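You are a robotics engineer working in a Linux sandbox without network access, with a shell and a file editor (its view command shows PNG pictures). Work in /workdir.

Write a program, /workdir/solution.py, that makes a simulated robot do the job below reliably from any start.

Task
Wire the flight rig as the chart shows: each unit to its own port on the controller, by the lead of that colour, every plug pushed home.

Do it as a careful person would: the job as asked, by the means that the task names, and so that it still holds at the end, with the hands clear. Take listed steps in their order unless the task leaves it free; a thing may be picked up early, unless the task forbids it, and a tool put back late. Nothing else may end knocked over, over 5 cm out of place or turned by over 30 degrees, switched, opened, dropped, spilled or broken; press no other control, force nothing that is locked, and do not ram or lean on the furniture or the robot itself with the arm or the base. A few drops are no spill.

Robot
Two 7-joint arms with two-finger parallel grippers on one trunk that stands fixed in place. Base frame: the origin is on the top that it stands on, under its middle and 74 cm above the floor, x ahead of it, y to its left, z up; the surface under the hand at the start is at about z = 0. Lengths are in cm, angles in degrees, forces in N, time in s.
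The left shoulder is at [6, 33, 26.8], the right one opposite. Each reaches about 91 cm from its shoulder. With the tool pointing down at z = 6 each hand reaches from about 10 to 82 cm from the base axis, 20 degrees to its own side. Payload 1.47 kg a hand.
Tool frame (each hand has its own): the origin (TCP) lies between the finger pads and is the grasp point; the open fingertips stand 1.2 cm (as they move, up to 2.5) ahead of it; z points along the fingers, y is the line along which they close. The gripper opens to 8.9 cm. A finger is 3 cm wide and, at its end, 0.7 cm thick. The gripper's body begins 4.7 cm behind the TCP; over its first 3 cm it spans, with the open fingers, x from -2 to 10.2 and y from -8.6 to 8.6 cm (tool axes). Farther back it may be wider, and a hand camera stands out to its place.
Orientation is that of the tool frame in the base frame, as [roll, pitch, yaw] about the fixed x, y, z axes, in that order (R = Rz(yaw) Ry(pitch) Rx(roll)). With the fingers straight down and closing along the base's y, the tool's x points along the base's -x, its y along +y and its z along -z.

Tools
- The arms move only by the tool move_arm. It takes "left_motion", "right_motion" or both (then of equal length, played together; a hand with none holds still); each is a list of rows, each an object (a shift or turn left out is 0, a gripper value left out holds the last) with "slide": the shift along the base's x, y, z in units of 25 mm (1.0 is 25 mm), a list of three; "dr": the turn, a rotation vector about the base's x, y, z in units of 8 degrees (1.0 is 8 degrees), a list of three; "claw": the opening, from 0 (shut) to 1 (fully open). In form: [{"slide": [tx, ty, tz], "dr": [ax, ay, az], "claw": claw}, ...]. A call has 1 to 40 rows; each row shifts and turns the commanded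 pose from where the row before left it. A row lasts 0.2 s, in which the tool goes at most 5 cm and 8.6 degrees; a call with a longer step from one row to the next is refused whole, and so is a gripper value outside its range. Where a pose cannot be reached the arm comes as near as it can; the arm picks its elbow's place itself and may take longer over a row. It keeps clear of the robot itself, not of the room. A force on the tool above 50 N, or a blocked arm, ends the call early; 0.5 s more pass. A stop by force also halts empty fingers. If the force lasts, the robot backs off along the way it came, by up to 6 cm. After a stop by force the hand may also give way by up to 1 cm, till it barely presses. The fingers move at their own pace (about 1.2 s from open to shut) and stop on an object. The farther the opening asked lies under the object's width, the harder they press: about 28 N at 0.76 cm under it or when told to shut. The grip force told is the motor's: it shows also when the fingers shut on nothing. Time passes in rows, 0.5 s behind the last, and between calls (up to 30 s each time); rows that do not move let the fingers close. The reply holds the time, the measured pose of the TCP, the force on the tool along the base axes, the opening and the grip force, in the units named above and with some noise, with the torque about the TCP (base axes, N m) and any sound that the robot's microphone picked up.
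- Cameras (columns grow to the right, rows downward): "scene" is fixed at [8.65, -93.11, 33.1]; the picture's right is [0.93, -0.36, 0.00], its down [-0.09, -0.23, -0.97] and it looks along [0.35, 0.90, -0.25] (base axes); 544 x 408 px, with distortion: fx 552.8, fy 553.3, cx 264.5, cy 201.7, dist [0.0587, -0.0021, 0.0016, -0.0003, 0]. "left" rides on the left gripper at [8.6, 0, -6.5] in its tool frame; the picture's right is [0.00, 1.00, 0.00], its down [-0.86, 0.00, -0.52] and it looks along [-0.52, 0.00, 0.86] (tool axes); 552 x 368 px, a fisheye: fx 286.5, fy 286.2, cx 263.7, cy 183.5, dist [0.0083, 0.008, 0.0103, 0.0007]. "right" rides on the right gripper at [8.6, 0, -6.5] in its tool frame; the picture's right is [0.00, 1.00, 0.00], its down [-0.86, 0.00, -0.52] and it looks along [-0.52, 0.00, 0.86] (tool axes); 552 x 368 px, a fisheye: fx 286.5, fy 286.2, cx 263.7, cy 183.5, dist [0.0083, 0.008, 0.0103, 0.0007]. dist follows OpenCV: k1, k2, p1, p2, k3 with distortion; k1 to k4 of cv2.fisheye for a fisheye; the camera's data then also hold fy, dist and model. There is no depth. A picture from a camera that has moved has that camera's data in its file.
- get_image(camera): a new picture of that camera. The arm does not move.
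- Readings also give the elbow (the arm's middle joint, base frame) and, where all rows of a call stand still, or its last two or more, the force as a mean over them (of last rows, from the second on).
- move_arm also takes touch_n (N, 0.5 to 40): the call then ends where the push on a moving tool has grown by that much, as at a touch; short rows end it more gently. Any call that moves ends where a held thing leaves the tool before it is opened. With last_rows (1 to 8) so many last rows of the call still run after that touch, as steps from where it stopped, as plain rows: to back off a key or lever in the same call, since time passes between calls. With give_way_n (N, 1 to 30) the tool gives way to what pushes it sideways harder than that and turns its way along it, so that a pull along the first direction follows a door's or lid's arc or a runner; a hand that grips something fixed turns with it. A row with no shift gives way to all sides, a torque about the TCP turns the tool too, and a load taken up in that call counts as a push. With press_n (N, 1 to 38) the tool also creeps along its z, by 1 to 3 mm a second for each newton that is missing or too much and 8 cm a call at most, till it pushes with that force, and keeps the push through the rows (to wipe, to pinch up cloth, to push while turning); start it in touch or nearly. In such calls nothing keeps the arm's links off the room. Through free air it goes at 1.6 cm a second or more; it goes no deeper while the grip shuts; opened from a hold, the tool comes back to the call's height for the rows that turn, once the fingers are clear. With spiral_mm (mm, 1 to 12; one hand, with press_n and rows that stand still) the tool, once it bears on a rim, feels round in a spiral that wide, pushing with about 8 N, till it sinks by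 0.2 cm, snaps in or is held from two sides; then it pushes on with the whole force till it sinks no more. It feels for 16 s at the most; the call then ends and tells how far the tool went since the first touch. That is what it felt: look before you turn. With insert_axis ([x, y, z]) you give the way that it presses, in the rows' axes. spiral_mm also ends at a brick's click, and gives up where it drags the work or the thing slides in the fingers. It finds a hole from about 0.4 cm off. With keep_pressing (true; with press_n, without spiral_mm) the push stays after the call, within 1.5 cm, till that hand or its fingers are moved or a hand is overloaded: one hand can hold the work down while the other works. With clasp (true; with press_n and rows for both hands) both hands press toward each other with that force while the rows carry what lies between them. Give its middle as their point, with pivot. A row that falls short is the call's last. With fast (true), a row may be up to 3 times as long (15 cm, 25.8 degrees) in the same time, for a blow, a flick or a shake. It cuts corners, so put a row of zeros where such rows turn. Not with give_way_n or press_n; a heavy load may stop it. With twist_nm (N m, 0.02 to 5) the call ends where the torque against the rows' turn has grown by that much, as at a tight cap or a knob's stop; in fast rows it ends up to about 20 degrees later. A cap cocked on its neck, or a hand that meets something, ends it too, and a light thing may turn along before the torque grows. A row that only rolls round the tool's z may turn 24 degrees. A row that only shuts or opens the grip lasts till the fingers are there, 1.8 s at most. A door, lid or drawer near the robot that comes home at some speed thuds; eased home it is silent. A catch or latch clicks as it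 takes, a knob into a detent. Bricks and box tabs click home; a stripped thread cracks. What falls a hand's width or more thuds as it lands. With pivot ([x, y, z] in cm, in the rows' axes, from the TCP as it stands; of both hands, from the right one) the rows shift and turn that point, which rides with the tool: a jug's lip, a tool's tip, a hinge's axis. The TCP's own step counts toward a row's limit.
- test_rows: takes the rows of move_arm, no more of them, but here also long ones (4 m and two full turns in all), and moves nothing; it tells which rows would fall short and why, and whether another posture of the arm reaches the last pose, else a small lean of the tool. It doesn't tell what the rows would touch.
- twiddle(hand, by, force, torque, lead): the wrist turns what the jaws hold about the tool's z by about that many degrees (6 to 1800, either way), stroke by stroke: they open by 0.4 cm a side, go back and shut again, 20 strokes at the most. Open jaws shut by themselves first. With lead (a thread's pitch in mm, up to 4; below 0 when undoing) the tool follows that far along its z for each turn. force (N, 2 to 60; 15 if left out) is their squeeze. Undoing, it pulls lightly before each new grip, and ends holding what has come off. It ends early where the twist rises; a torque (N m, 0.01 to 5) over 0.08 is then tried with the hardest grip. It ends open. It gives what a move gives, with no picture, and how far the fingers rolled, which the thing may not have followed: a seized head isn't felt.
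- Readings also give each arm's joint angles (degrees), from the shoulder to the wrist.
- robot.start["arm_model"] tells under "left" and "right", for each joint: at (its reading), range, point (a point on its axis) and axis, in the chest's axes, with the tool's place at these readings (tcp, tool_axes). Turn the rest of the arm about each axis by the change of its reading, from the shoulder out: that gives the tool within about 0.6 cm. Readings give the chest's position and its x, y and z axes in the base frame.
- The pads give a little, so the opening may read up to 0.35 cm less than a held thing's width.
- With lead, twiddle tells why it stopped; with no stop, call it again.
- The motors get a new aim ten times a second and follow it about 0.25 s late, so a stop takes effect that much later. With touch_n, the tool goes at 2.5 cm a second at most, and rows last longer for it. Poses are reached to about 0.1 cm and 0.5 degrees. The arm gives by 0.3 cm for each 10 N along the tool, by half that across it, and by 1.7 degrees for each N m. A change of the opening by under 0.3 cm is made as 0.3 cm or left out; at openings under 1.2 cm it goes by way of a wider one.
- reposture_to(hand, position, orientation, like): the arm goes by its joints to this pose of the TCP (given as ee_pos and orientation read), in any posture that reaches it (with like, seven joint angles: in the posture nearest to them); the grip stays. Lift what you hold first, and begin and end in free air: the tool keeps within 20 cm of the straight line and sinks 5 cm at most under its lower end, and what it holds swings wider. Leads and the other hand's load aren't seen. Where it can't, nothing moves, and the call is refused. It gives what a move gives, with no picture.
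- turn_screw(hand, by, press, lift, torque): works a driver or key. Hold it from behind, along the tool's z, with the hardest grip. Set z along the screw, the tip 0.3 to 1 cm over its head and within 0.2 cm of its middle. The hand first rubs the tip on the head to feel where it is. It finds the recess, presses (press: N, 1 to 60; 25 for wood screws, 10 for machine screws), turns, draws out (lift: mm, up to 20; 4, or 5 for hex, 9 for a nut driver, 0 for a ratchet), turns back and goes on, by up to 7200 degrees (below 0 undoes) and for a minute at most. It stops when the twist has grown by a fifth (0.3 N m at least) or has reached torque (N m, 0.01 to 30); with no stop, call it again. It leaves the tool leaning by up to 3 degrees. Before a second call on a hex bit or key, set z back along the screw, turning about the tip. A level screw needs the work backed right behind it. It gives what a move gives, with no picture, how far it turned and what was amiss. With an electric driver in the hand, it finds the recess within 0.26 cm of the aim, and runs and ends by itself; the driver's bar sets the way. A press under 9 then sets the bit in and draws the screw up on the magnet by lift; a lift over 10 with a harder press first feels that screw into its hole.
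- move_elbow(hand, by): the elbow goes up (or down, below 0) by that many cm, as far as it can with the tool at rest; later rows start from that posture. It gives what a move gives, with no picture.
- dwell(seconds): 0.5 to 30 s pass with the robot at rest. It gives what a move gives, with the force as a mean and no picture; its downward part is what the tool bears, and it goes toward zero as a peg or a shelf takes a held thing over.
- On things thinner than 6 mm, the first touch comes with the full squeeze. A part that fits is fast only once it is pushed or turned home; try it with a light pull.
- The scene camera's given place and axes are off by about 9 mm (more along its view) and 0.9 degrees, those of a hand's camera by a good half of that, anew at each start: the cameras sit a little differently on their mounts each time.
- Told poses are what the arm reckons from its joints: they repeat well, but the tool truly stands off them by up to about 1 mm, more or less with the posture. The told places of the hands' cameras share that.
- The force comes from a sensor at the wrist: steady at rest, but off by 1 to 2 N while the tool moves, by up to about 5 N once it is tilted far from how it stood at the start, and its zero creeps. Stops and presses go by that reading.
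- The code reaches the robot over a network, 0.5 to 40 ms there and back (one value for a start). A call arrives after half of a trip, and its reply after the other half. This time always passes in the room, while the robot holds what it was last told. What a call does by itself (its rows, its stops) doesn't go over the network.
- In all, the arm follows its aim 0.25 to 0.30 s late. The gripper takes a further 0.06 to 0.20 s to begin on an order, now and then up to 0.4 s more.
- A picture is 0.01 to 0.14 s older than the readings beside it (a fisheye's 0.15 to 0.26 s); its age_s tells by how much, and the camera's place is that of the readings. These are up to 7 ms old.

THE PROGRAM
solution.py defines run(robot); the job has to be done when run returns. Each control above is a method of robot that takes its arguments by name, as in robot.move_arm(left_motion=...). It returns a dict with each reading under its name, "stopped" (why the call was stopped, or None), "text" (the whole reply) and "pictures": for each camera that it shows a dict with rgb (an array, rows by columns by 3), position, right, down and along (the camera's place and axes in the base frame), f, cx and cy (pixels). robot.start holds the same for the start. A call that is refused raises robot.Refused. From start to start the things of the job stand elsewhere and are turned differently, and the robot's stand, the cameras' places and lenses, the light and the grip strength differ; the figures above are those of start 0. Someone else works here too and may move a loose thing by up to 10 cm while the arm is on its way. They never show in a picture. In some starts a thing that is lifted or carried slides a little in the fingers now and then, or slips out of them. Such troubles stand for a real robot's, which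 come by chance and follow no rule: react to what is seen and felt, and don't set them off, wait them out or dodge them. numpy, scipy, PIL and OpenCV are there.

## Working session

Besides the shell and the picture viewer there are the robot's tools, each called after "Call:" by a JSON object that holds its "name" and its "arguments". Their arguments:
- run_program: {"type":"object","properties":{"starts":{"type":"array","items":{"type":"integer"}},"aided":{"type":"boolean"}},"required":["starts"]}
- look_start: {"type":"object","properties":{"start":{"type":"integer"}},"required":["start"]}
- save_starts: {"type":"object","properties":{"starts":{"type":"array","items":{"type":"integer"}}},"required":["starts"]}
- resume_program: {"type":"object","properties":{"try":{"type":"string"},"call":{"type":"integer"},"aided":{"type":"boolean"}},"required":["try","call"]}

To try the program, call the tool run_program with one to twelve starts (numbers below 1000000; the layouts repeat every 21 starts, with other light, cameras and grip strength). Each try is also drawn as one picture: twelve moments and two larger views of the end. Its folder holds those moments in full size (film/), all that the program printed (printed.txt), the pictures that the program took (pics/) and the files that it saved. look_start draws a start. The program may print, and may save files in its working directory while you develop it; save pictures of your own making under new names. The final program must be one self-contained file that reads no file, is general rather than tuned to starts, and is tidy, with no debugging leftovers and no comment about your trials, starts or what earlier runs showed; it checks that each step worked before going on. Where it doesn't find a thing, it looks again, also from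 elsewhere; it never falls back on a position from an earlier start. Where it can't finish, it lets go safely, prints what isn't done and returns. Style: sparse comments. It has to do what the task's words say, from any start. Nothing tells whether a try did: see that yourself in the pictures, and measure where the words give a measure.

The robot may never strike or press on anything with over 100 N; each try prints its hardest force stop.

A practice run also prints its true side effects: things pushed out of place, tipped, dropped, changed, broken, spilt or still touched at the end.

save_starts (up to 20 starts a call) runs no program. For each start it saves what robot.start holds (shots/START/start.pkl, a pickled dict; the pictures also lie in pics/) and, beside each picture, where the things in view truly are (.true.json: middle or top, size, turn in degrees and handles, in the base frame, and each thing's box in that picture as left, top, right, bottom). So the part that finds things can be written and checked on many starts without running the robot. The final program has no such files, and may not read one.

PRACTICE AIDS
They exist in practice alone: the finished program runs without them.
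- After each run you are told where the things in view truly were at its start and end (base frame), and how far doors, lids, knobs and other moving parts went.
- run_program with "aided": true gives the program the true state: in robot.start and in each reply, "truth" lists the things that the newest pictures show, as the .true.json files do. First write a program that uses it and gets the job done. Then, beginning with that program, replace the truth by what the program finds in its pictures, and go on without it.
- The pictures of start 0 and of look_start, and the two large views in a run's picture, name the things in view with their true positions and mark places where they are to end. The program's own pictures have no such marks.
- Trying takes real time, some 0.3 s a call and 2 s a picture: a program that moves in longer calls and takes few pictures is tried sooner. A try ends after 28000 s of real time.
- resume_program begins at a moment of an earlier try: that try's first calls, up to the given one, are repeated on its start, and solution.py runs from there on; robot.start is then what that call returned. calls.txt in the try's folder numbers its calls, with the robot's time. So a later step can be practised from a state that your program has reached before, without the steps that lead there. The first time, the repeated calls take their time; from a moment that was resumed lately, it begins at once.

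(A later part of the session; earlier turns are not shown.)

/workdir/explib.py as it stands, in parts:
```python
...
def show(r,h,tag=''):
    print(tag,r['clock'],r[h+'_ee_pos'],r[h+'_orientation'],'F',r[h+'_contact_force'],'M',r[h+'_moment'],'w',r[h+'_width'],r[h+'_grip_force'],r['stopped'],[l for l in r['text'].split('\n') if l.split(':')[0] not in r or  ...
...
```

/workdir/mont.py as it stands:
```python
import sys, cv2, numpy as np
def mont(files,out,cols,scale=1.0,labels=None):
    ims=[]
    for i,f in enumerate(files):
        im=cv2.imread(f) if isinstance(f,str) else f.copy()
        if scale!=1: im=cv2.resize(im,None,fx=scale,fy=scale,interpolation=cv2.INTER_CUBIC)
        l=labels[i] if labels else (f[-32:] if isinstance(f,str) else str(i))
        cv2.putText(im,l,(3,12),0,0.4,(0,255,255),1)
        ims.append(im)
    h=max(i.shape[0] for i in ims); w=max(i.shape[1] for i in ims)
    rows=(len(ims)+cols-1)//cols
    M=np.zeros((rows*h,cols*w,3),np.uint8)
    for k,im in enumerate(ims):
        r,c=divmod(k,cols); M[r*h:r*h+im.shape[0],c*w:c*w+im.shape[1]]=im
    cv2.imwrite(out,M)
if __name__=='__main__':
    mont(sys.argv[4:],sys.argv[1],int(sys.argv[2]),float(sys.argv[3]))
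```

```bash
cd /workdir; head -12 runs/006_start17/printed.txt | cut -c1-400; python3 -c "
import pickle
for s in range(40):
    d=pickle.load(open(f'shots/{s}/start.pkl','rb'))
    print(s,d['left_ee_pos'],d['left_joint angles'],d['right_ee_pos'],d['right_joint angles'])
L=pickle.load(open('runs/006_start0/log.pkl','rb'))
for l in L: print(l['hand'],l['pos'],l['joints'])
"; grep -l off runs/006*/printed.txt
```

```text
off right [ 32. -14.  18.] 1.2389108119634757 hand out of reach, approached as far as the arm can: row 9 (row 9: the arm would meet the robot's body; short by 1.3 cm and 1.0 degrees)
right joints allow a turn about the tool's z of: [0.0, -360.0]
chest position: [-0.02, 0.02, 26.81]
chest axes: [[1.0, 0.0, 0.0], [0.0, 1.0, 0.0], [0.0, 0.0, 1.0]]
off right [ 38.77008002 -24.          12.86943469] 12.431091887713135 hand out of reach, approached as far as the arm can: row 1 (row 1: the arm would meet the robot's body; short by 2.6 cm and 3.0 degrees)
right joints allow a turn about the tool's z of: [0.0, -360.0]
chest position: [-0.02, 0.02, 26.81]
chest axes: [[1.0, 0.0, 0.0], [0.0, 1.0, 0.0], [0.0, 0.0, 1.0]]
off right [ 41.16314793 -15.34918217  13.33707996] 12.43233079306535 idth: 8.87
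right_grip_force: 0.0
right_joint angles: [-35.3, -69.0, 65.7, 143.9, 66.1, 74.8, 145.8]
right_elbow: [-12.9, -13.68, 39.33]
0 [43.82, 14.93, 29.12] [40.1, -11.9, -13.2, 118.8, -2.8, 72.8, -152.1] [40.24, -22.82, 32.75] [76.9, -36.9, -43.9, 122.3, -24.7, 86.5, -139.0]
1 [36.6, 13.74, 38.3] [59.7, -23.6, -21.0, 112.7, -8.0, 89.4, -139.7] [39.7, -23.84, 29.63] [75.8, -40.0, -45.1, 128.5, -27.4, 83.0, -138.1]
2 [37.46, 11.38, 34.76] [50.8, -19.2, -13.4, 116.1, -4.3, 82.7, -141.3] [43.4, -16.04, 27.78] [83.0, -21.8, -50.8, 121.6, -17.5, 73.3, -140.5]
3 [42.34, 18.68, 28.76] [38.8, -17.5, -15.1, 124.3, -4.7, 72.8, -154.2] [35.95, -15.51, 33.32] [59.8, -28.3, -22.7, 124.0, -10.7, 82.5, -139.0]
4 [38.26, 8.31, 32.06] [37.1, -14.2, 0.3, 116.6, 0.1, 77.6, -142.7] [35.03, -30.31, 35.98] [73.5, -54.4, -37.6, 124.6, -30.5, 101.3, -137.2]
5 [38.22, 26.06, 33.19] [50.2, -34.0, -27.8, 126.5, -15.2, 84.6, -152.0] [46.22, -2.87, 37.67] [25.1, 6.0, 12.7, 85.5, -1.4, 88.6, -142.1]
6 [44.45, 12.81, 28.02] [47.8, -8.9, -18.8, 117.4, -3.0, 71.0, -149.9] [42.1, -19.18, 30.5] [82.0, -30.4, -48.6, 121.6, -22.7, 80.2, -138.4]
7 [42.34, 18.78, 31.04] [38.9, -18.0, -15.1, 121.0, -4.7, 76.5, -154.4] [39.88, -23.48, 32.8] [76.1, -38.2, -43.3, 123.0, -25.2, 87.2, -139.1]
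8 [35.96, 15.52, 33.79] [53.4, -27.2, -17.8, 123.3, -8.1, 82.8, -141.5] [36.1, -15.19, 34.31] [59.1, -27.3, -21.8, 121.9, -9.9, 83.8, -139.4]
9 [37.13, 12.48, 34.71] [60.9, -22.3, -22.0, 117.6, -8.1, 83.3, -138.5] [35.15, -17.31, 34.06] [62.1, -32.4, -24.7, 124.9, -13.0, 85.2, -138.0]
10 [36.06, 15.21, 38.19] [60.7, -26.4, -22.1, 114.6, -9.6, 90.1, -139.4] [35.05, -17.34, 36.76] [62.7, -32.0, -24.2, 120.2, -12.6, 89.3, -138.1]
11 [36.63, 13.91, 33.96] [61.3, -25.2, -23.0, 120.7, -9.8, 82.9, -138.4] [35.83, -15.95, 33.2] [59.7, -29.1, -22.8, 124.7, -11.0, 82.6, -139.0]
12 [34.68, 18.2, 36.17] [61.2, -33.4, -23.7, 122.2, -12.8, 88.9, -138.7] [36.67, -13.71, 30.8] [54.1, -24.1, -18.0, 126.0, -7.5, 77.2, -140.8]
13 [46.19, 3.35, 25.59] [25.2, 4.7, 11.7, 106.8, -1.0, 68.6, -142.8] [38.15, -32.69, 28.71] [63.1, -48.6, -44.2, 133.5, -31.6, 86.3, -147.3]
14 [37.71, 10.57, 36.98] [49.4, -17.3, -11.6, 110.9, -3.5, 86.1, -141.5] [41.04, -21.32, 27.75] [78.6, -34.5, -48.1, 128.3, -25.6, 77.6, -138.2]
15 [35.76, 16.02, 31.56] [61.5, -29.9, -24.7, 127.6, -12.3, 80.3, -138.1] [35.39, -16.85, 36.23] [63.5, -31.0, -24.9, 120.3, -12.6, 88.3, -137.8]
16 [37.54, 11.18, 34.77] [50.5, -19.0, -13.0, 115.9, -4.2, 82.6, -141.3] [43.48, -15.97, 30.27] [82.9, -21.9, -49.7, 117.9, -16.9, 77.2, -140.6]
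17 [46.31, -0.57, 32.75] [31.0, 9.2, 9.9, 89.5, -1.6, 81.4, -139.0] [34.69, -37.28, 36.78] [-53.6, -42.9, 27.8, 124.6, 18.6, 94.6, 149.1]
18 [43.31, 16.36, 28.67] [39.6, -13.9, -14.0, 121.3, -3.5, 72.2, -152.9] [41.77, -19.95, 28.2] [80.1, -31.3, -48.8, 125.9, -23.7, 77.0, -138.6]
19 [37.3, 11.91, 33.79] [52.7, -20.5, -15.4, 118.5, -5.4, 81.3, -140.9] [34.41, -18.74, 37.32] [63.2, -34.4, -24.7, 120.5, -13.7, 91.4, -137.9]
20 [36.75, 13.47, 32.31] [61.3, -24.7, -23.2, 123.1, -9.7, 79.9, -138.3] [34.41, -18.71, 37.7] [63.2, -34.2, -24.6, 119.8, -13.5, 91.9, -138.0]
21 [37.63, 10.8, 31.97] [50.4, -18.6, -13.0, 120.2, -4.2, 77.9, -141.1] [40.19, -22.94, 31.26] [76.8, -37.7, -44.7, 124.9, -25.7, 84.4, -138.5]
22 [37.61, 10.96, 33.36] [50.2, -18.6, -12.8, 117.9, -4.1, 80.3, -141.2] [35.61, -16.26, 36.25] [64.1, -29.9, -25.1, 119.6, -12.3, 88.0, -137.6]
23 [42.79, 17.67, 29.42] [39.3, -16.1, -14.6, 122.1, -4.2, 73.5, -153.6] [35.87, -15.75, 36.58] [64.7, -28.8, -25.4, 118.3, -11.9, 88.2, -137.5]
24 [37.58, 11.12, 29.61] [50.5, -19.0, -13.6, 124.3, -4.6, 74.2, -141.2] [36.16, -14.96, 36.47] [57.2, -25.9, -19.8, 117.7, -8.6, 87.0, -140.3]
25 [38.42, 7.17, 34.22] [46.7, -12.6, -7.2, 111.3, -1.7, 81.2, -140.2] [36.62, -28.31, 32.52] [70.3, -49.0, -39.6, 128.9, -28.9, 92.3, -139.4]
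26 [46.71, 40.0, 30.49] [-74.9, -24.7, 54.2, 117.0, 20.2, 78.8, 152.5] [46.16, -3.53, 34.83] [25.5, 4.1, 11.3, 92.4, -0.8, 83.5, -143.1]
27 [36.48, 14.12, 31.54] [61.4, -26.2, -23.8, 125.3, -10.4, 79.0, -138.2] [33.83, -19.67, 37.1] [63.4, -36.9, -25.0, 122.2, -14.6, 91.8, -137.7]
28 [36.51, 14.33, 35.45] [61.1, -25.6, -22.8, 118.6, -9.7, 85.3, -138.7] [35.2, -17.25, 34.01] [62.1, -32.2, -24.7, 124.8, -12.9, 85.1, -138.0]
29 [42.82, 17.53, 28.19] [39.2, -15.7, -14.6, 123.7, -4.1, 71.6, -153.6] [42.07, -19.26, 30.36] [82.0, -30.4, -48.7, 121.8, -22.7, 80.1, -138.3]
30 [36.27, 14.85, 37.08] [60.8, -26.0, -22.4, 116.2, -9.6, 88.1, -139.1] [34.48, -18.6, 35.96] [62.8, -34.7, -24.9, 122.9, -13.9, 89.3, -137.9]
31 [36.96, 12.83, 34.4] [61.1, -23.2, -22.3, 118.6, -8.6, 83.1, -138.6] [39.87, -23.49, 32.13] [76.0, -38.6, -43.6, 124.1, -25.6, 86.3, -138.9]
32 [36.69, 13.7, 30.46] [57.0, -24.4, -20.4, 126.4, -8.5, 76.8, -139.7] [36.2, -14.96, 38.19] [63.6, -26.4, -24.1, 114.3, -10.5, 90.1, -138.2]
33 [42.41, 25.39, 34.5] [74.0, -33.6, -45.6, 117.0, -23.3, 88.1, -145.5] [37.49, -11.41, 33.41] [53.9, -19.8, -16.2, 118.6, -5.5, 80.5, -140.4]
34 [31.83, 3.55, 38.58] [39.8, -15.8, 7.4, 107.2, 2.0, 88.5, -133.2] [45.09, -44.78, 27.87] [-67.6, -19.5, 44.6, 122.2, 14.3, 72.5, 151.0]
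35 [37.08, 12.55, 30.22] [60.6, -22.9, -22.8, 125.3, -8.9, 76.2, -138.4] [40.14, -23.07, 30.84] [76.7, -38.1, -44.9, 125.7, -26.0, 84.0, -138.4]
36 [43.28, 16.55, 28.22] [39.3, -14.0, -13.8, 122.2, -3.7, 71.5, -152.9] [34.07, -19.36, 38.2] [63.6, -35.4, -24.8, 119.5, -14.1, 93.3, -137.8]
37 [37.9, 10.01, 34.12] [49.2, -17.0, -11.3, 115.4, -3.3, 81.3, -141.1] [42.47, -25.25, 32.38] [89.1, -45.1, -52.9, 119.3, -34.4, 91.6, -135.0]
38 [39.05, 3.25, 29.6] [31.5, -6.8, 9.9, 113.1, 1.2, 73.6, -139.0] [39.61, -31.74, 28.92] [63.2, -43.7, -44.7, 131.3, -29.3, 83.9, -148.9]
39 [35.66, 16.05, 37.24] [61.0, -28.6, -22.7, 117.6, -10.6, 89.1, -139.0] [40.44, -22.51, 28.37] [77.2, -37.1, -46.9, 128.8, -26.6, 79.7, -138.1]
left [31.93, 14.06, 18.0] [36.1, -43.3, 10.6, 169.3, -25.0, 34.2, -116.3]
left [38.76, 18.05, 12.94] [7.0, -24.2, 17.5, 164.8, -105.2, 11.1, -52.9]
left [41.09, 6.69, 13.33] [17.5, -0.2, 30.3, 137.8, -43.8, 44.6, -69.6]
left [40.53, 6.47, 13.81] [20.4, 3.8, 32.8, 133.4, -48.4, 56.3, -88.2]
left [41.15, 9.4, 13.34] [34.2, -11.1, -4.5, 160.0, -23.5, 1.2, -157.3]
left [40.52, 9.63, 13.71] [49.3, -12.3, -19.6, 166.0, -9.5, -10.7, -147.3]
left [38.79, 0.1, 12.84] [-33.8, -46.7, 97.3, 149.0, 26.8, 8.1, -132.6]
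left [37.0, 16.17, 8.99] [-27.5, -14.6, 57.7, 151.0, 20.1, 38.7, -166.6]
left [37.05, 4.1, 9.04] [-26.9, 12.5, 69.7, 136.7, -18.2, 40.4, -123.7]
left [33.04, 12.11, 19.02] [-20.8, -27.7, 50.5, 138.6, 26.3, 69.8, -166.6]
left [32.99, 33.18, 18.97] [10.3, -31.6, -9.8, 150.6, -5.0, 68.9, -175.7]
right [31.99, -14.01, 18.02] [65.0, -43.4, -18.8, 166.1, -51.7, 46.8, -97.4]
right [38.68, -24.08, 12.8] [44.0, -35.5, -37.0, 172.1, -113.7, 25.2, -70.5]
right [41.13, -15.31, 13.32] [60.6, -20.7, -47.1, 161.7, -59.1, 6.9, -141.3]
right [40.53, -7.55, 13.64] [20.4, -7.0, 1.6, 158.3, -58.1, -12.2, -103.3]
right [41.18, -12.67, 13.29] [14.7, -8.7, 25.4, 147.3, -42.2, 37.6, -76.3]
right [40.61, -20.48, 13.62] [14.0, -16.2, 20.7, 155.1, -49.2, 39.9, -101.0]
right [38.76, -5.99, 12.79] [13.4, -9.1, 34.2, 151.8, -83.4, 27.1, -56.5]
right [37.01, -22.06, 8.93] [33.9, -13.0, -15.1, 156.0, -5.8, 36.9, -156.1]
right [37.03, -9.97, 8.86] [42.2, -1.8, -5.5, 144.8, -0.6, 37.3, -142.9]
right [33.0, -12.03, 18.87] [41.7, -17.1, -6.3, 140.1, 3.3, 63.5, -146.0]
right [33.02, -33.06, 18.88] [26.1, -34.0, -23.9, 150.4, -12.8, 69.9, -167.9]
runs/006_start17/printed.txt
```

View /workdir/runs/006_start17/film.png

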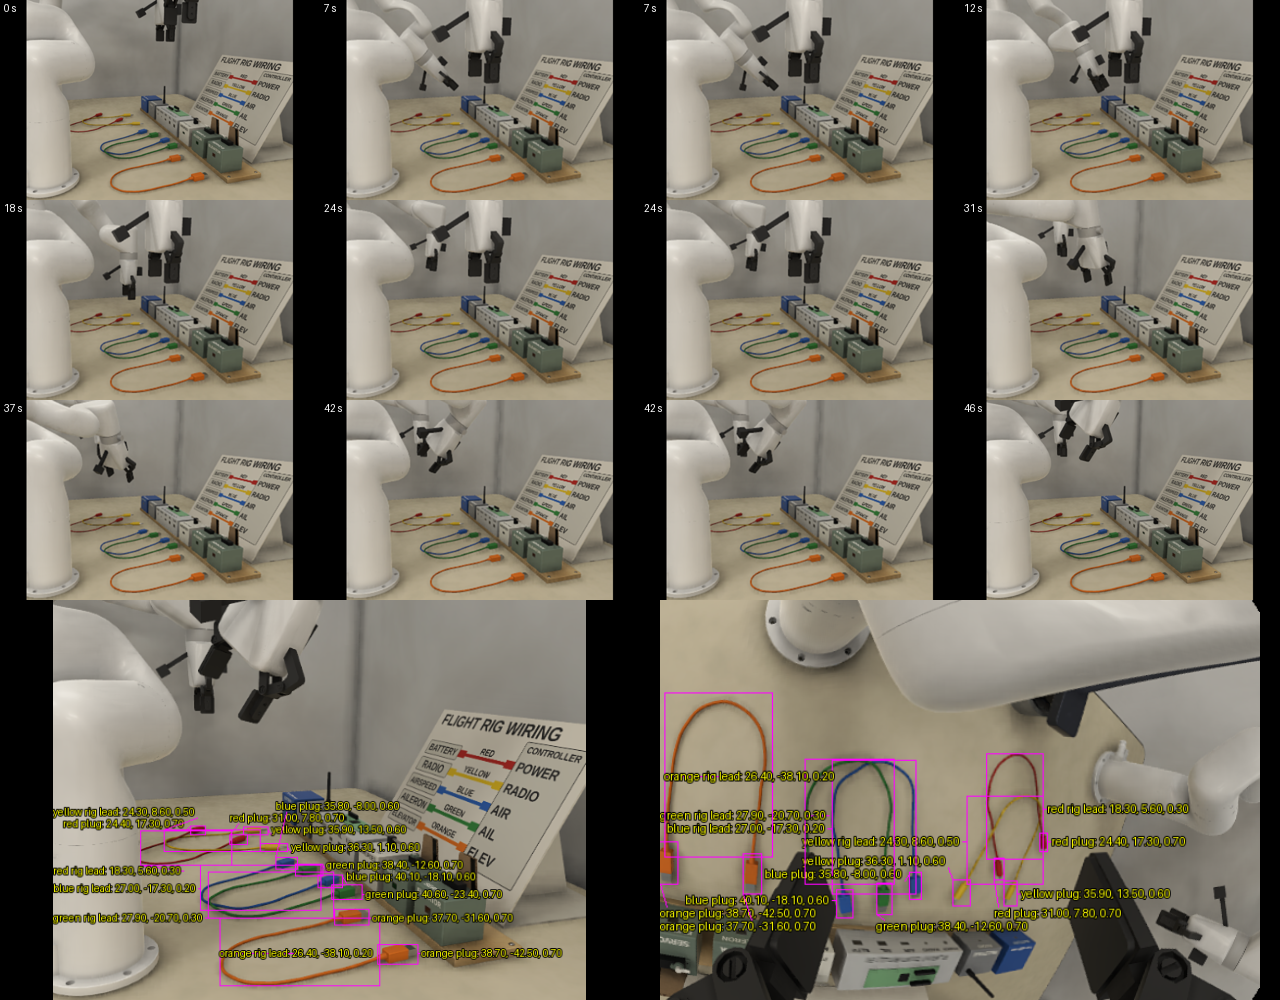

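```bash
cd /workdir; mkdir -p src; cat > src/a_head.py <<'E'
"""Wires the flight rig: finds the sockets and the plugs with the hand cameras and pushes each plug home.

Lengths are in cm, angles in degrees, forces in N.
"""
from collections import namedtuple

import cv2
import numpy as np
from scipy import ndimage
from scipy.optimize import least_squares
from scipy.spatial.transform import Rotation

UP = np.array([0.0, 0.0, 1.0])
TOOL_DOWN = np.diag([-1.0, 1.0, -1.0])
CAMERA_AT = np.array([8.6, 0.0, -6.5])

Kind = namedtuple("Kind", "round width height tip tip_width tip_height cord")
BARREL = Kind(True, 1.3, 1.3, 0.9, 0.55, 0.55, 0.36)
JACK = Kind(True, 1.3, 1.3, 1.4, 0.35, 0.35, 0.36)
FLAT = Kind(False, 1.7, 1.1, 0.9, 1.2, 0.45, 0.36)
BLOCK = Kind(False, 1.6, 1.3, 1.3, 1.17, 0.8, 0.36)
BODY = 2.8
RELIEF = 0.9

# Sockets from left to right: name, row of the chart, kind, rough offset from the controller's middle.
Socket = namedtuple("Socket", "name row kind offset")
SOCKETS = [
    Socket("battery", 0, BARREL, 25.3), Socket("receiver", 1, JACK, 15.2),
    Socket("POWER", 0, BARREL, 7.5), Socket("RADIO", 1, JACK, 3.75), Socket("AIR", 2, FLAT, 0.0),
    Socket("AIL", 3, BLOCK, -3.75), Socket("ELEV", 4, BLOCK, -7.5),
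    Socket("airspeed", 2, FLAT, -14.6), Socket("aileron", 3, BLOCK, -23.1), Socket("elevator", 4, BLOCK, -31.5),
]
SOCKET_HEIGHT = 4.2


def heading(yaw):
    return np.array([np.cos(np.radians(yaw)), np.sin(np.radians(yaw)), 0.0])


def frame(yaw=0.0, pitch=0.0, roll=0.0):
    """Axes ahead, left and up; a positive pitch raises the first."""
    return Rotation.from_euler("ZYX", [yaw, -pitch, roll], degrees=True).as_matrix()


def tool(yaw=0.0, tilt=0.0, roll=0.0):
    return frame(yaw, tilt, roll) @ TOOL_DOWN


def wrap(angle):
    return (angle + 180.0) % 360.0 - 180.0


E
cat > src/b_view.py <<'E'
class View:
    """A fisheye picture; mount is the correction (shift, turn) of its camera, in the camera's axes."""

    def __init__(self, picture, mount):
        self.rgb = picture["rgb"]
        self.mount = mount
        self.focal = np.array([picture["f"], picture["fy"]], float)
        self.centre = np.array([picture["cx"], picture["cy"]], float)
        self.dist = np.array(picture["dist"], float)
        self.told_at = np.array(picture["position"], float)
        u, _, vt = np.linalg.svd(np.array([picture["right"], picture["down"], picture["along"]], float).T)
        self.told_axes = u @ vt

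    def pose(self, mount=None):
        mount = self.mount if mount is None else mount
        return self.told_at + self.told_axes @ mount[:3], self.told_axes @ Rotation.from_rotvec(mount[3:]).as_matrix()

    def _stretch(self, angle):
        k, a = self.dist, angle * angle
        return 1 + a * (k[0] + a * (k[1] + a * (k[2] + a * k[3])))

    def project(self, points, mount=None):
        at, axes = self.pose(mount)
        q = (np.asarray(points) - at) @ axes
        r = np.hypot(q[..., 0], q[..., 1]) + 1e-9
        angle = np.arctan2(r, q[..., 2])
        return q[..., :2] * (angle * self._stretch(angle) / r)[..., None] * self.focal + self.centre

    def rays(self, pixels):
        xy = (np.asarray(pixels, float) - self.centre) / self.focal
        r = np.linalg.norm(xy, axis=-1) + 1e-9
        angle = r
        for _ in range(8):
            angle = r / self._stretch(angle)
        return np.concatenate([xy * (np.sin(angle) / r)[..., None], np.cos(angle)[..., None]], -1) @ self.pose()[1].T

    def on_level(self, pixels, z):
        at, rays = self.pose()[0], self.rays(pixels)
        return at + rays * ((z - at[2]) / np.minimum(rays[..., 2], -1e-3))[..., None]

    def shows(self, pixels, margin=2):
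        h, w = self.rgb.shape[:2]
        u, v = pixels[..., 0], pixels[..., 1]
        return (u >= margin) & (u <= w - 1 - margin) & (v >= margin) & (v <= h - 1 - margin)

    def sample(self, image, points):
        pixels = self.project(points).astype(np.float32)
        return cv2.remap(image, pixels[..., 0], pixels[..., 1], cv2.INTER_LINEAR), self.shows(pixels)


def grid(origin, across, down, half_width, half_height, step):
    a = np.arange(-round(half_width / step), round(half_width / step) + 1) * step
    b = np.arange(-round(half_height / step), round(half_height / step) + 1) * step
    return origin + a[None, :, None] * across + b[:, None, None] * down


E
cat > src/c_rig.py <<'E'
class Rig:
    """The row of sockets: its middle, the way the plugs go in, and each socket's offset along the row."""

    def __init__(self, middle, yaw, offsets=None):
        self.middle, self.yaw = np.array(middle, float), float(yaw)
        self.offsets = np.array([s.offset for s in SOCKETS]) if offsets is None else np.array(offsets)
        self.axes = frame(self.yaw)
        self.ahead, self.left = self.axes[:, 0], self.axes[:, 1]
        self.sockets = self.middle + self.offsets[:, None] * self.left

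    def local(self, points):
        """Depth behind the faces, offset along the row, and height above the table."""
        return (np.asarray(points) - self.middle * [1, 1, 0]) @ self.axes


def dark_spots(view, points, step):
    """Dark patches that stand alone on an even ground, in the plane sampled by points: (pixel, width, height)."""
    value, seen = view.sample(view.rgb.max(axis=2).astype(np.float32), points)
    value = cv2.GaussianBlur(value, (0, 0), 0.04 / step)
    size = 2 * int(0.65 / step) + 1
    ground = cv2.morphologyEx(value, cv2.MORPH_CLOSE, np.ones((size, size), np.uint8))
    labels, _ = ndimage.label(value < 0.7 * ground)
    near, far, spots = int(round(0.2 / step)), int(round(0.42 / step)), []
    for n, (rows, cols) in enumerate(ndimage.find_objects(labels), 1):
        r0, r1, c0, c1 = rows.start - far, rows.stop + far, cols.start - far, cols.stop + far
        width, height = (cols.stop - cols.start) * step, (rows.stop - rows.start) * step
        if min(r0, c0) < 0 or r1 > value.shape[0] or c1 > value.shape[1] or not seen[r0:r1, c0:c1].all():
            continue
        if not (0.2 < width < 2.2 and 0.2 < height < 1.6):
            continue
        patch, inside = value[r0:r1, c0:c1], labels[r0:r1, c0:c1] == n
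        distance = ndimage.distance_transform_edt(~inside)
        ring = patch[(distance > near) & (distance <= far)]
        low, face = np.percentile(ring, [2, 50])
        dark = np.percentile(patch[inside], 30)
        if dark > 0.72 * face or face - low > 0.4 * (face - dark) or inside.sum() * step ** 2 < 0.6 * width * height:
            continue
        weight = np.clip(((face - patch) / (face - dark) - 0.25) / 0.4, 0, 1) * (distance <= near)
        where = np.indices(patch.shape).reshape(2, -1).T * step
        spread = np.sqrt(12 * np.diag(np.cov(where.T, aweights=weight.ravel())))
        centre = np.tensordot(weight, points[r0:r1, c0:c1], 2) / weight.sum()
        spots.append((view.project(centre), spread[1], spread[0]))
    return spots


def size_error(kind, width, height):
    shrink = 0.87 if kind.round else 1.0
    return max(abs(np.log(width / (shrink * (kind.tip_width + 0.12)))),
               abs(np.log(height / (shrink * (kind.tip_height + 0.12)))))


def find_rig(views):
    """The rough place of the row of sockets, from their pattern; None where it doesn't show."""
    places, misfit = [], []
    for view in views:
        at, axes = view.pose()
        ahead = heading(np.degrees(np.arctan2(axes[1, 2], axes[0, 2])))
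        origin = at * [1, 1, 0] + 22 * ahead + SOCKET_HEIGHT * UP
        for pixel, width, height in dark_spots(view, grid(origin, np.cross(ahead, UP), -UP, 34, 9, 0.05), 0.05):
            place = view.on_level(pixel, SOCKET_HEIGHT)
            scale = (place - at) @ ahead / 22
            places.append(place)
            misfit.append([size_error(s.kind, width * scale, height * scale) for s in SOCKETS])
    if len(places) < 6:
        return None
    places, alike = np.array(places), np.exp(-(np.array(misfit) / 0.4) ** 2)
    offsets = np.array([s.offset for s in SOCKETS])
    best = (5.0, None)
    for yaw in np.arange(-30.0, 30.1, 1.0):
        local = places @ frame(yaw)
        middles = local[:, None, :2] - offsets[None, :, None] * [0, 1]
        for guess in middles[alike > 0.3]:
            weight = alike * np.exp(-0.5 * (((middles - guess) / [1.0, 0.9]) ** 2).sum(-1))
            score = weight.max(axis=0).sum()
            if score > best[0]:
                middle = np.tensordot(weight, middles, 2) / weight.sum()
                best = (score, Rig(frame(yaw) @ [*middle, SOCKET_HEIGHT], yaw))
    return best[1]


def spot_socket(view, rig, index, reach):
    """The pixel of a socket's middle, if it shows within reach of where it is expected."""
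    place, kind = rig.sockets[index], SOCKETS[index].kind
    sight = place - view.pose()[0]
    distance = np.linalg.norm(sight)
    if distance > 32 or sight @ rig.ahead < 0.42 * distance or not view.shows(view.project(place)):
        return None
    found = []
    for pixel, width, height in dark_spots(view, grid(place, -rig.left, -UP, 1.4 + reach, 1.2 + reach, 0.03), 0.03):
        ray = view.rays(pixel)
        miss = np.linalg.norm(ray * (sight @ rig.ahead) / (ray @ rig.ahead) - sight)
        if miss < reach and size_error(kind, width, height) < (0.45 if kind.round else 0.25):
            found.append((miss, pixel))
    return min(found, key=lambda f: f[0])[1] if found else None


def adjust(rig, mounts, sightings):
    """Fits the rig and the cameras' mounts (changed in place) to sightings (hand, view, sockets, pixels).

    Returns the rig and the misses in pixels.
    """
    hands = list(mounts)
    rough = np.array([s.offset for s in SOCKETS])

    def unpack(x):
        return Rig(x[:3], x[3], x[4:14]), dict(zip(hands, x[14:].reshape(-1, 6)))

    def misses(x):
        row, mount = unpack(x)
        return np.concatenate([view.project(row.sockets[which], mount[hand]) - pixels
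                               for hand, view, which, pixels in sightings])

    def cost(x):
        prior = [(x[4:14] - rough) / 0.5, (x[14:].reshape(-1, 6) / ([0.6] * 3 + [0.015] * 3)).ravel()]
        return np.concatenate([misses(x).ravel() / 0.7, *prior])

    start = np.concatenate([rig.middle, [rig.yaw], rig.offsets, *mounts.values()])
    x = least_squares(cost, start, loss="soft_l1", x_scale="jac").x
    rig, fitted = unpack(x)
    for hand in hands:
        mounts[hand][:] = fitted[hand]
    return rig, np.linalg.norm(misses(x), axis=1)


def sight_sockets(rig, views, reach):
    sightings = []
    for hand, view in views:
        pixels = {i: spot_socket(view, rig, i, reach) for i in range(len(SOCKETS))}
        which = [i for i, pixel in pixels.items() if pixel is not None]
        if which:
            sightings.append((hand, view, which, np.array([pixels[i] for i in which])))
    return sightings


E
cat > dev.py <<'E'
import glob,pickle,time,sys
for f in sorted(glob.glob('/workdir/src/*.py')): exec(compile(open(f).read(),f,'exec'))
from mont import mont
np.set_printoptions(precision=2,suppress=True,linewidth=200)
def calib(L,verbose=False):
    mounts={'left':np.zeros(6),'right':np.zeros(6)}
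    for l in L: l['view']=View(l['pic'],mounts[l['hand']])
    rig=find_rig([l['view'] for l in L if l['tag']=='coarse'])
    if rig is None: return None,None,None,None
    if verbose: print('coarse',rig.middle,rig.yaw)
    V=[(l['hand'],l['view']) for l in L if l['tag'] in('coarse','cal')]
    for reach in (1.3,0.4):
        S=sight_sockets(rig,V,reach)
        rig,m=adjust(rig,mounts,S)
    return rig,mounts,S,m
E
cat > t3.py <<'E'
from dev import *
for s in [0,1,2,5,6,9,11,12,13,15,17,18]:
    L=pickle.load(open(f'runs/006_start{s}/log.pkl','rb')); t=time.time()
    rig,mounts,S,m=calib(L,True)
    if rig is None: print(s,'none'); continue
    print(s,rig.middle,round(rig.yaw,2),rig.offsets-rig.offsets[4],'n',len(m),np.bincount(np.concatenate([x[2] for x in S])),'med %.2f max %.2f'%(np.median(m),m.max()),'%.1fs'%(time.time()-t))
    print('    ',[np.r_[v[:3],np.degrees(v[3:])] for v in mounts.values()])
E
python3 t3.py
```

```text
coarse [44.21  0.46  4.2 ] -1.0
0 [43.9   1.12  4.45] 0.1 [ 25.35  15.33   7.62   3.81   0.    -3.8   -7.6  -14.71 -23.2  -31.68] n 99 [ 5 11 11 11 15 13 12 11  7  3] med 0.37 max 0.96 2.6s
     [array([ 0.48, -0.12, -0.6 , -0.25,  0.71, -0.41]), array([ 0.41,  0.35, -0.45,  0.35,  0.26, -0.41])]
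coarse [45.04  1.13  4.2 ] 1.0
1 [43.94  1.08  4.57] 0.11 [ 25.32  15.31   7.6    3.79   0.    -3.79  -7.58 -14.65 -23.12 -31.63] n 100 [ 4 11 11 11 15 14 12 11  7  4] med 0.57 max 2.58 2.6s
     [array([ 0.03, -0.43,  0.26, -0.17,  0.52,  0.78]), array([ 0.09, -0.19, -0.34,  0.31, -0.17,  0.32])]
coarse [44.54  1.13  4.2 ] 0.0
2 [43.91  1.11  4.51] -0.07 [ 25.35  15.33   7.61   3.8    0.    -3.79  -7.59 -14.67 -23.13 -31.62] n 100 [ 5 11 11 11 15 13 12 11  7  4] med 0.53 max 3.11 2.7s
     [array([ 0.5 , -0.05, -0.12,  0.13,  0.05, -0.25]), array([ 0.15, -0.19, -0.42, -0.28, -0.69, -0.33])]
coarse [44.69 10.74  4.2 ] 0.0
5 [43.98 11.15  4.52] -0.03 [ 25.46  15.35   7.62   3.81   0.    -3.81  -7.64 -14.78 -23.33 -31.81] n 87 [ 2  4  9  9 10 11 11 13 11  7] med 0.54 max 2.48 2.6s
     [array([ 0.21, -0.14,  0.11, -0.07,  0.61, -0.18]), array([-0.39, -0.38,  0.48,  0.03, -0.5 ,  0.11])]
coarse [44.31  0.76  4.2 ] 0.0
6 [43.99  1.18  4.48] -0.03 [ 25.37  15.3    7.62   3.81   0.    -3.82  -7.64 -14.75 -23.26 -31.76] n 98 [ 4 10 11 11 14 14 11 11  7  5] med 0.60 max 2.06 2.7s
     [array([ 0.56, -0.22,  0.02, -0.35,  0.17, -0.6 ]), array([-0.52,  0.09, -0.03,  0.33,  0.16, -0.38])]
coarse [43.87  1.11  4.2 ] 1.0
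9 [44.    1.06  4.39] -0.1 [ 25.34  15.33   7.61   3.8    0.    -3.79  -7.62 -14.74 -23.23 -31.79] n 98 [ 4 11 11 11 14 14 11 10  7  5] med 0.95 max 2.44 2.6s
     [array([ 0.17,  0.14,  0.15, -0.45,  0.14,  0.24]), array([-0.32, -0.02,  0.11,  0.23, -0.36,  0.47])]
coarse [45.17  0.64  4.2 ] -2.0
11 [44.08  1.12  4.53] -0.16 [ 25.42  15.37   7.64   3.82   0.    -3.82  -7.64 -14.74 -23.24 -31.74] n 102 [ 6 11 11 11 15 14 12 10  7  5] med 0.56 max 2.03 2.5s
     [array([ 0.64, -0.29, -1.22,  0.27,  0.18,  0.18]), array([-0.05,  0.18,  0.  ,  0.2 , -0.04,  0.1 ])]
coarse [43.05  6.01  4.2 ] 0.0
12 [43.95  6.17  4.38] 0.02 [ 25.23  15.13   7.63   3.8    0.    -3.78  -7.62 -14.74 -23.26 -31.78] n 43 [0 0 3 3 3 3 7 9 8 7] med 0.47 max 1.55 2.4s
     [array([-0., -0., -0., -0., -0., -0.]), array([ 0.14,  0.33,  1.02, -0.52,  0.21,  0.34])]
coarse [43.72 -8.96  4.2 ] 1.0
13 [44.02 -8.79  4.52] 0.05 [ 25.39  15.37   7.63   3.81   0.    -3.8   -7.62 -14.72 -23.2  -31.77] n 98 [11 11 16 14 12 11 10  8  2  3] med 0.52 max 1.82 2.5s
     [array([-0.08, -0.11, -0.82,  0.52,  0.17, -0.09]), array([-0.09,  0.55,  0.37,  0.08,  0.28,  0.45])]
coarse [44.33  1.15  4.2 ] 0.0
15 [44.05  1.21  4.53] -0.01 [ 25.37  15.35   7.63   3.81   0.    -3.81  -7.63 -14.73 -23.22 -31.72] n 100 [ 5 11 11 11 15 13 11 11  7  5] med 0.48 max 1.14 2.6s
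     [array([ 0.4 , -0.66, -0.26, -0.04, -0.7 , -0.25]), array([ 0.11,  0.04,  0.29, -0.5 ,  0.13, -0.04])]
coarse [43.47 -8.22  4.2 ] -1.0
17 [43.97 -8.65  4.56] -0.04 [ 25.27  15.28   7.59   3.8    0.    -3.79  -7.58 -14.67 -23.14 -31.5 ] n 85 [11 12 17 13 10  9  7  4  2] med 0.29 max 0.99 2.1s
     [array([ 0.06, -0.02,  0.03, -0.52, -0.46, -0.56]), array([ 0.06,  0.52,  0.59, -0.24, -0.69, -0.13])]
coarse [45.03  0.88  4.2 ] 0.0
18 [43.99  1.13  4.47] 0.04 [ 25.3   15.3    7.61   3.81   0.    -3.81  -7.62 -14.72 -23.21 -31.73] n 96 [ 4 10 11 11 14 14 11 11  7  3] med 0.60 max 1.73 2.6s
     [array([-0.01, -0.42,  1.29, -0.02,  0.67,  0.22]), array([ 0.21, -0.47,  0.59, -0.27, -0.01, -0.6 ])]
```

```bash
cd /workdir; sed -i 's/^SOCKET_HEIGHT = 4.2/SOCKET_HEIGHT = 4.5/; s/BARREL, 25.3)/BARREL, 25.35)/; s/JACK, 15.2)/JACK, 15.3)/; s/BARREL, 7.5)/BARREL, 7.6)/; s/JACK, 3.75)/JACK, 3.8)/; s/BLOCK, -3.75)/BLOCK, -3.8)/; s/BLOCK, -7.5)/BLOCK, -7.6)/; s/FLAT, -14.6)/FLAT, -14.7)/; s/BLOCK, -23.1)/BLOCK, -23.2)/; s/BLOCK, -31.5)/BLOCK, -31.7)/' src/a_head.py
cat > t4.py <<'E'
from dev import *
for s in [9,12]:
    L=pickle.load(open(f'runs/006_start{s}/log.pkl','rb'))
    rig,mounts,S,m=calib(L,True)
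    print(rig.middle,mounts)
    for h,v,w,px in S:
        e=v.project(rig.sockets[w])-px
        print(h,w,'mean',e.mean(0),'sd',e.std(0), e[:,0])
L=pickle.load(open(f'runs/006_start12/log.pkl','rb'))
mont([l['pic']['rgb'][...,::-1] for l in L[:9]],'v/a.png',3)
E
python3 t4.py
```

```text
coarse [43.45  1.27  4.5 ] 1.0
[44.    1.08  4.39] {'left': array([ 0.17,  0.14,  0.15, -0.01,  0.  ,  0.  ]), 'right': array([-0.32, -0.02,  0.11,  0.  , -0.01,  0.01])}
left [0, 1, 2, 3, 4, 5] mean [0.08 0.89] sd [0.12 0.15] [-0.1   0.28  0.16  0.08  0.03  0.03]
left [0, 1, 2, 3, 4] mean [0.5  0.01] sd [0.55 0.02] [ 0.84  1.31  0.54  0.03 -0.21]
left [1, 2, 3, 4, 5] mean [-0.36 -0.11] sd [0.34 0.25] [ 0.04 -0.01 -0.36 -0.61 -0.85]
left [0, 1, 2, 3, 4, 5] mean [0.07 1.03] sd [0.17 0.15] [-0.32  0.12  0.13  0.2   0.12  0.15]
left [1, 2, 3, 4, 5, 6] mean [-1.16  0.53] sd [0.1  0.48] [-1.26 -1.26 -1.21 -1.14 -0.99 -1.09]
left [1, 2, 3, 4, 5, 6] mean [-1.44 -0.68] sd [0.2  0.31] [-1.2  -1.24 -1.44 -1.45 -1.48 -1.82]
left [1, 2, 3, 4, 5, 6, 7] mean [ 0.92 -1.35] sd [0.52 0.31] [ 0.78  1.17  1.35  1.3   1.4   0.59 -0.16]
left [1, 4, 5] mean [ 1.3  -0.56] sd [0.07 0.04] [1.22 1.39 1.28]
left [0, 1, 2, 3, 4, 7] mean [0.46 0.13] sd [0.86 0.37] [-0.83 -0.34  0.35  0.83  0.96  1.76]
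right [4, 5, 6, 7, 8, 9] mean [-0.37  0.02] sd [0.15 0.05] [-0.48 -0.3  -0.48 -0.37 -0.08 -0.52]
right [5, 6, 7, 8, 9] mean [-0.45  0.69] sd [0.54 0.21] [ 0.25 -0.05 -0.53 -0.59 -1.34]
right [4, 5, 6, 7, 8] mean [-1.6   0.14] sd [0.63 0.29] [-0.89 -0.99 -1.48 -2.22 -2.43]
right [1, 2, 3, 4, 5, 6, 7] mean [-0.39 -1.25] sd [0.24 0.32] [-0.26 -0.32 -0.32 -0.27 -0.08 -0.65 -0.86]
right [5, 6, 7, 8, 9] mean [ 0.7  -0.18] sd [0.64 0.11] [-0.13  0.06  0.88  1.53  1.19]
right [7, 8, 9] mean [0.38 0.04] sd [0.35 0.15] [-0.12  0.66  0.59]
right [1, 2, 3, 4, 5, 6, 7, 8] mean [0.49 0.32] sd [0.27 0.09] [-0.01  0.23  0.39  0.69  0.91  0.54  0.49  0.66]
right [4, 5, 6, 8] mean [ 0.23 -0.38] sd [0.14 0.11] [0.36 0.36 0.04 0.15]
right [2, 3, 6, 7, 9] mean [0.61 0.23] sd [0.2  0.08] [0.34 0.41 0.82 0.82 0.69]
coarse [42.63  5.85  4.5 ] 0.0
[43.98  6.29  4.5 ] {'left': array([ 0.02, -0.62, -0.56,  0.  ,  0.  ,  0.01]), 'right': array([ 0.17,  0.44,  1.01, -0.01,  0.  ,  0.01])}
left [1, 2, 3, 4, 5, 6] mean [0.03 0.01] sd [0.11 0.21] [ 0.19  0.13  0.01  0.02 -0.03 -0.14]
left [0, 1, 2, 3] mean [-0.01  0.42] sd [0.04 0.07] [-0.02 -0.05  0.06 -0.03]
left [1, 2, 3, 4, 5, 6] mean [-0.13 -0.32] sd [0.11 0.3 ] [ 0.01 -0.08 -0.05 -0.2  -0.17 -0.31]
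left [1, 2, 3, 4, 5, 6] mean [-0.55  0.97] sd [0.19 0.07] [-0.88 -0.68 -0.57 -0.48 -0.31 -0.37]
left [1, 2, 3, 4, 5, 6] mean [-0.44  0.06] sd [0.14 0.04] [-0.22 -0.31 -0.41 -0.58 -0.54 -0.58]
left [1, 2, 3, 4, 5, 6, 7] mean [0.41 0.24] sd [0.13 0.04] [0.43 0.54 0.51 0.49 0.49 0.28 0.17]
left [2, 3, 4, 5, 6, 7] mean [ 0.57 -0.75] sd [0.34 0.24] [0.03 0.29 0.5  0.73 0.88 1.01]
left [0, 1, 2, 5] mean [ 0.11 -0.28] sd [0.1  0.05] [-0.07  0.12  0.18  0.2 ]
left [3, 4, 5, 6, 7] mean [ 0.03 -0.31] sd [0.14 0.15] [ 0.05  0.1   0.25 -0.08 -0.17]
right [5, 6, 7, 8, 9] mean [-0.59 -0.39] sd [0.17 0.06] [-0.38 -0.49 -0.87 -0.66 -0.54]
right [6, 7, 8, 9] mean [-0.68 -0.11] sd [0.27 0.38] [-0.22 -0.74 -0.88 -0.88]
right [6, 7, 8, 9] mean [0.26 0.47] sd [0.17 0.24] [0.43 0.04 0.14 0.43]
right [2, 3, 4, 5, 6, 7, 8] mean [ 0.13 -0.52] sd [0.21 0.33] [-0.14  0.02  0.03  0.2   0.22  0.03  0.57]
right [6, 7, 8, 9] mean [ 0.55 -0.05] sd [0.26 0.16] [0.99 0.33 0.51 0.38]
right [7, 8, 9] mean [-0.03 -0.11] sd [0.18 0.04] [-0.15 -0.16  0.22]
right [2, 3, 4, 5, 6, 7, 8] mean [-0.37  0.56] sd [0.21 0.03] [-0.37 -0.22 -0.22 -0.19 -0.52 -0.81 -0.27]
right [6, 7, 8, 9] mean [0.2  0.41] sd [0.38 0.09] [ 0.78  0.21  0.09 -0.28]
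right [2, 3, 4, 7, 9] mean [ 0.78 -0.19] sd [0.32 0.21] [0.89 1.09 1.1  0.31 0.49]
```

View /workdir/v/a.png

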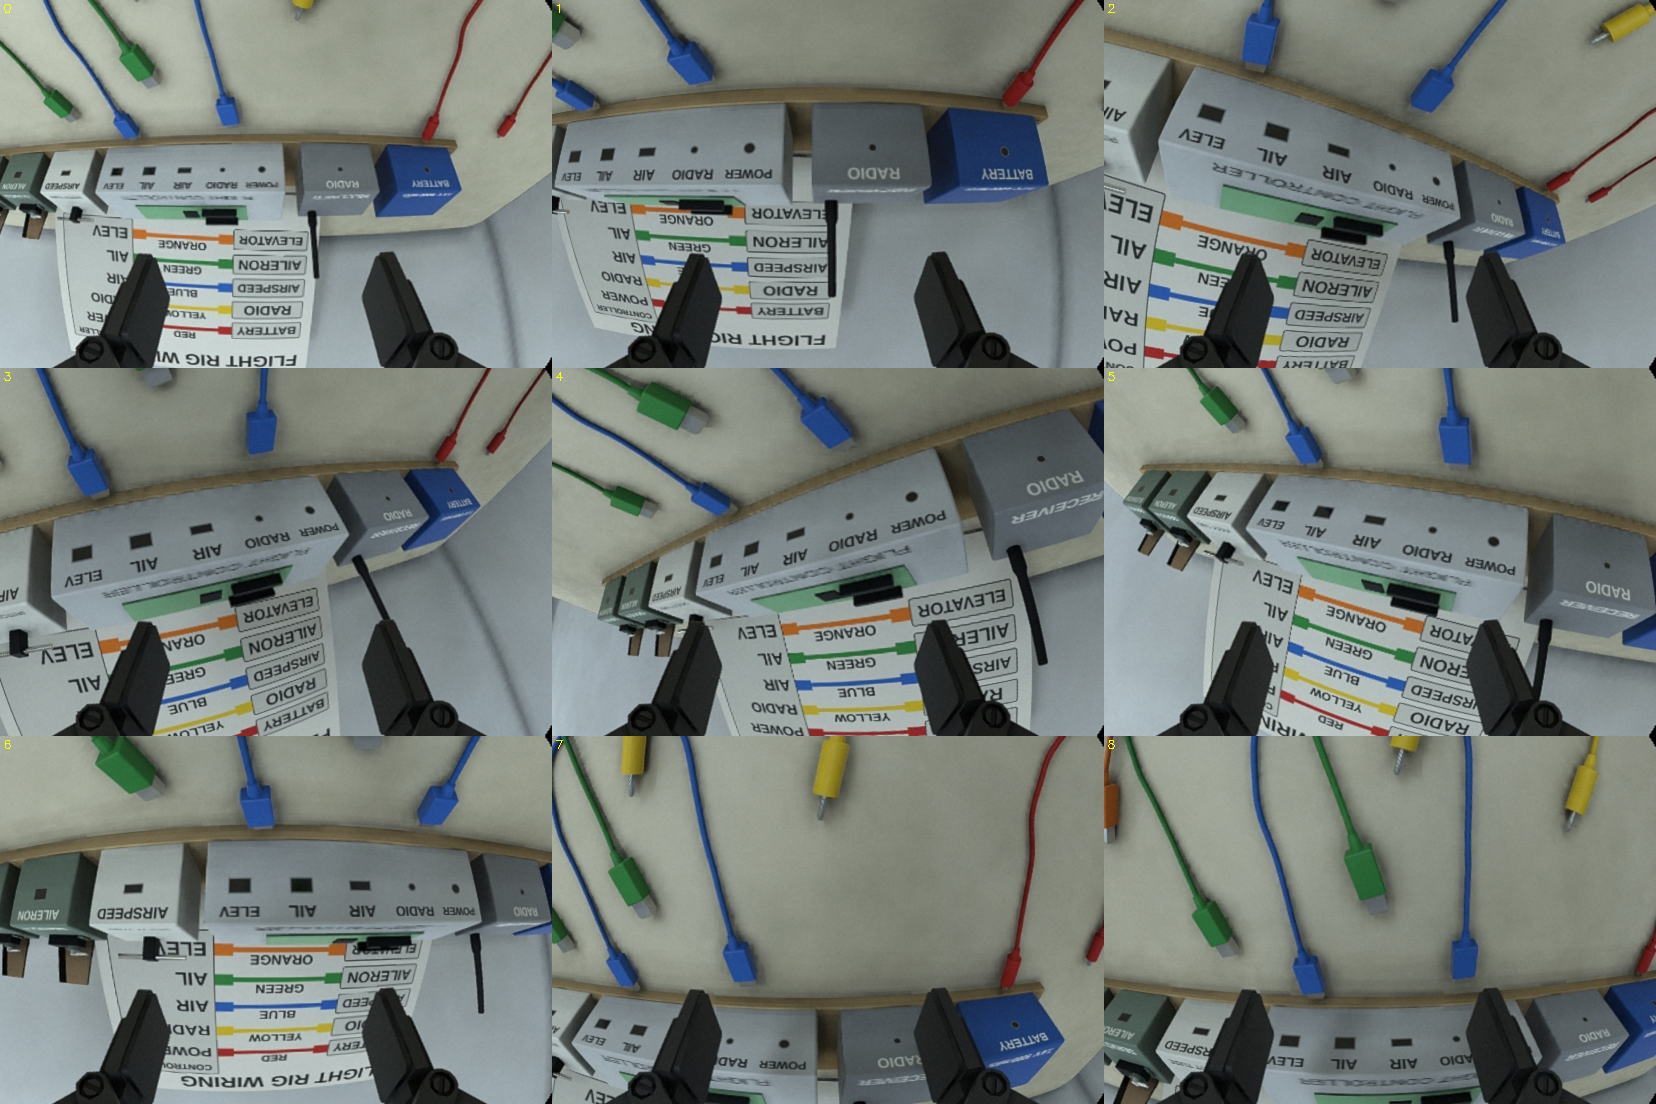

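```bash
cd /workdir; cat > t5.py <<'E'
from dev import *
def chain(model,q):
    R=np.eye(3); t=np.zeros(3); A=[];P=[]
    for at,p,a,qq in zip(model['at'],model['point'],model['axis'],q):
        a=R@np.array(a); p=R@np.array(p)+t; A.append(a); P.append(p+[0,0,26.8])
        D=Rotation.from_rotvec(a/np.linalg.norm(a)*np.radians(qq-at)).as_matrix()
        t=D@(t-p)+p; R=D@R
    return np.array(A),np.array(P),R@np.array(model['tcp'])+t+[0,0,26.8]
for s in [0,1,2,5,6,9,11,12,13,15,18]:
    L=pickle.load(open(f'runs/006_start{s}/log.pkl','rb')); st=pickle.load(open(f'shots/{s}/start.pkl','rb'))
    rig,mounts,S,m=calib(L)
    for l in L:
        l['view'].A,l['view'].P,tcp=chain(st['arm_model'][l['hand']],l['joints'])
    H=['left','right']
    def mis(x):
        r=Rig(x[:3],x[3],x[4:14]); out=[]
        for h,v,w,px in S:
            k=H.index(h); dq=x[26+7*k:33+7*k]; X=r.sockets[w]
            X=X-np.einsum('j,njk->nk',dq,np.cross(v.A[None],X[:,None]-v.P[None]))
            out.append(v.project(X,x[14+6*k:20+6*k])-px)
        return np.concatenate(out)
    def cost(x): return np.r_[mis(x).ravel()/0.2,(x[4:14]-[q.offset for q in SOCKETS])/.5,x[26:]/0.002]
    x=least_squares(cost,np.r_[rig.middle,rig.yaw,rig.offsets,mounts['left'],mounts['right'],np.zeros(14)],loss='soft_l1',x_scale='jac').x
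    m2=np.linalg.norm(mis(x),axis=1)
    print(s,'%.2f -> %.2f max %.2f'%(np.median(m),np.median(m2),m2.max()),x[:4],np.degrees(x[26:]),x[14:17]-mounts['left'][:3],x[20:23]-mounts['right'][:3])
E
python3 t5.py
```

```text
0 0.38 -> 0.24 max 0.87 [43.8   1.2   4.47  0.22] [-0.03 -0.02  0.07  0.1   0.12  0.03 -0.01  0.13 -0.12  0.01  0.04 -0.04 -0.04 -0.  ] [-0.01  0.05 -0.01] [-0.01 -0.05  0.01]
1 0.57 -> 0.28 max 0.78 [43.87  1.21  4.55  0.09] [-0.12 -0.03  0.13  0.11 -0.1   0.06 -0.    0.1   0.05 -0.01  0.01  0.02  0.04 -0.01] [ 0.06  0.01 -0.  ] [ 0.07 -0.01 -0.03]
2 0.53 -> 0.25 max 1.15 [43.85  1.24  4.51 -0.05] [-0.16 -0.13  0.13  0.14 -0.04 -0.04 -0.    0.22  0.04 -0.03 -0.01 -0.04  0.06 -0.  ] [0.04 0.01 0.01] [ 0.03 -0.01 -0.01]
5 0.62 -> 0.35 max 1.53 [43.88 11.01  4.43  0.13] [ 0.11  0.02  0.09  0.05  0.06 -0.08  0.01  0.04 -0.13  0.07  0.05 -0.19  0.31  0.  ] [-0.06 -0.    0.06] [-0.04 -0.25 -0.11]
6 0.58 -> 0.42 max 1.48 [43.79  1.09  4.41 -0.08] [ 0.15  0.19  0.15  0.06  0.09  0.04  0.02  0.05  0.04 -0.04  0.1  -0.03  0.14  0.  ] [ 0.01  0.09 -0.03] [-0.03 -0.02 -0.08]
9 0.94 -> 0.25 max 2.24 [43.97  1.01  4.34  0.04] [ 0.11 -0.05  0.15  0.04 -0.19 -0.07 -0.01 -0.05 -0.03  0.12 -0.04 -0.13  0.3  -0.  ] [0.06 0.02 0.06] [-0.04 -0.13 -0.07]
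11 0.56 -> 0.26 max 1.47 [43.98  1.08  4.51 -0.11] [-0.08 -0.05  0.1   0.1   0.19 -0.09  0.    0.02  0.02  0.08  0.06 -0.09  0.03 -0.01] [-0.12 -0.04  0.03] [-0.    0.05 -0.01]
12 0.53 -> 0.30 max 1.07 [43.89  6.28  4.48  0.07] [ 0.02 -0.02  0.11  0.06  0.07  0.03 -0.02  0.13  0.01  0.04  0.07  0.09  0.07 -0.01] [0.02 0.03 0.02] [-0.05 -0.06  0.03]
13 0.52 -> 0.41 max 1.78 [43.87 -8.77  4.59 -0.07] [ 0.18 -0.08  0.03  0.05  0.08  0.05  0.01  0.11 -0.   -0.01  0.09  0.12  0.04  0.01] [ 0.01  0.05 -0.  ] [-0.01  0.06 -0.03]
15 0.48 -> 0.25 max 1.31 [43.97  1.22  4.5  -0.04] [-0.    0.06  0.18  0.05  0.1   0.02  0.01  0.03 -0.05  0.    0.04  0.09 -0.03  0.01] [0.03 0.09 0.04] [-0.01 -0.05 -0.  ]
18 0.59 -> 0.35 max 1.51 [43.92  1.05  4.5  -0.05] [ 0.1  -0.08  0.06  0.06  0.17 -0.03  0.01 -0.1   0.02  0.04  0.05  0.16  0.09 -0.01] [-0.05  0.06  0.02] [ 0.    0.04 -0.04]
```

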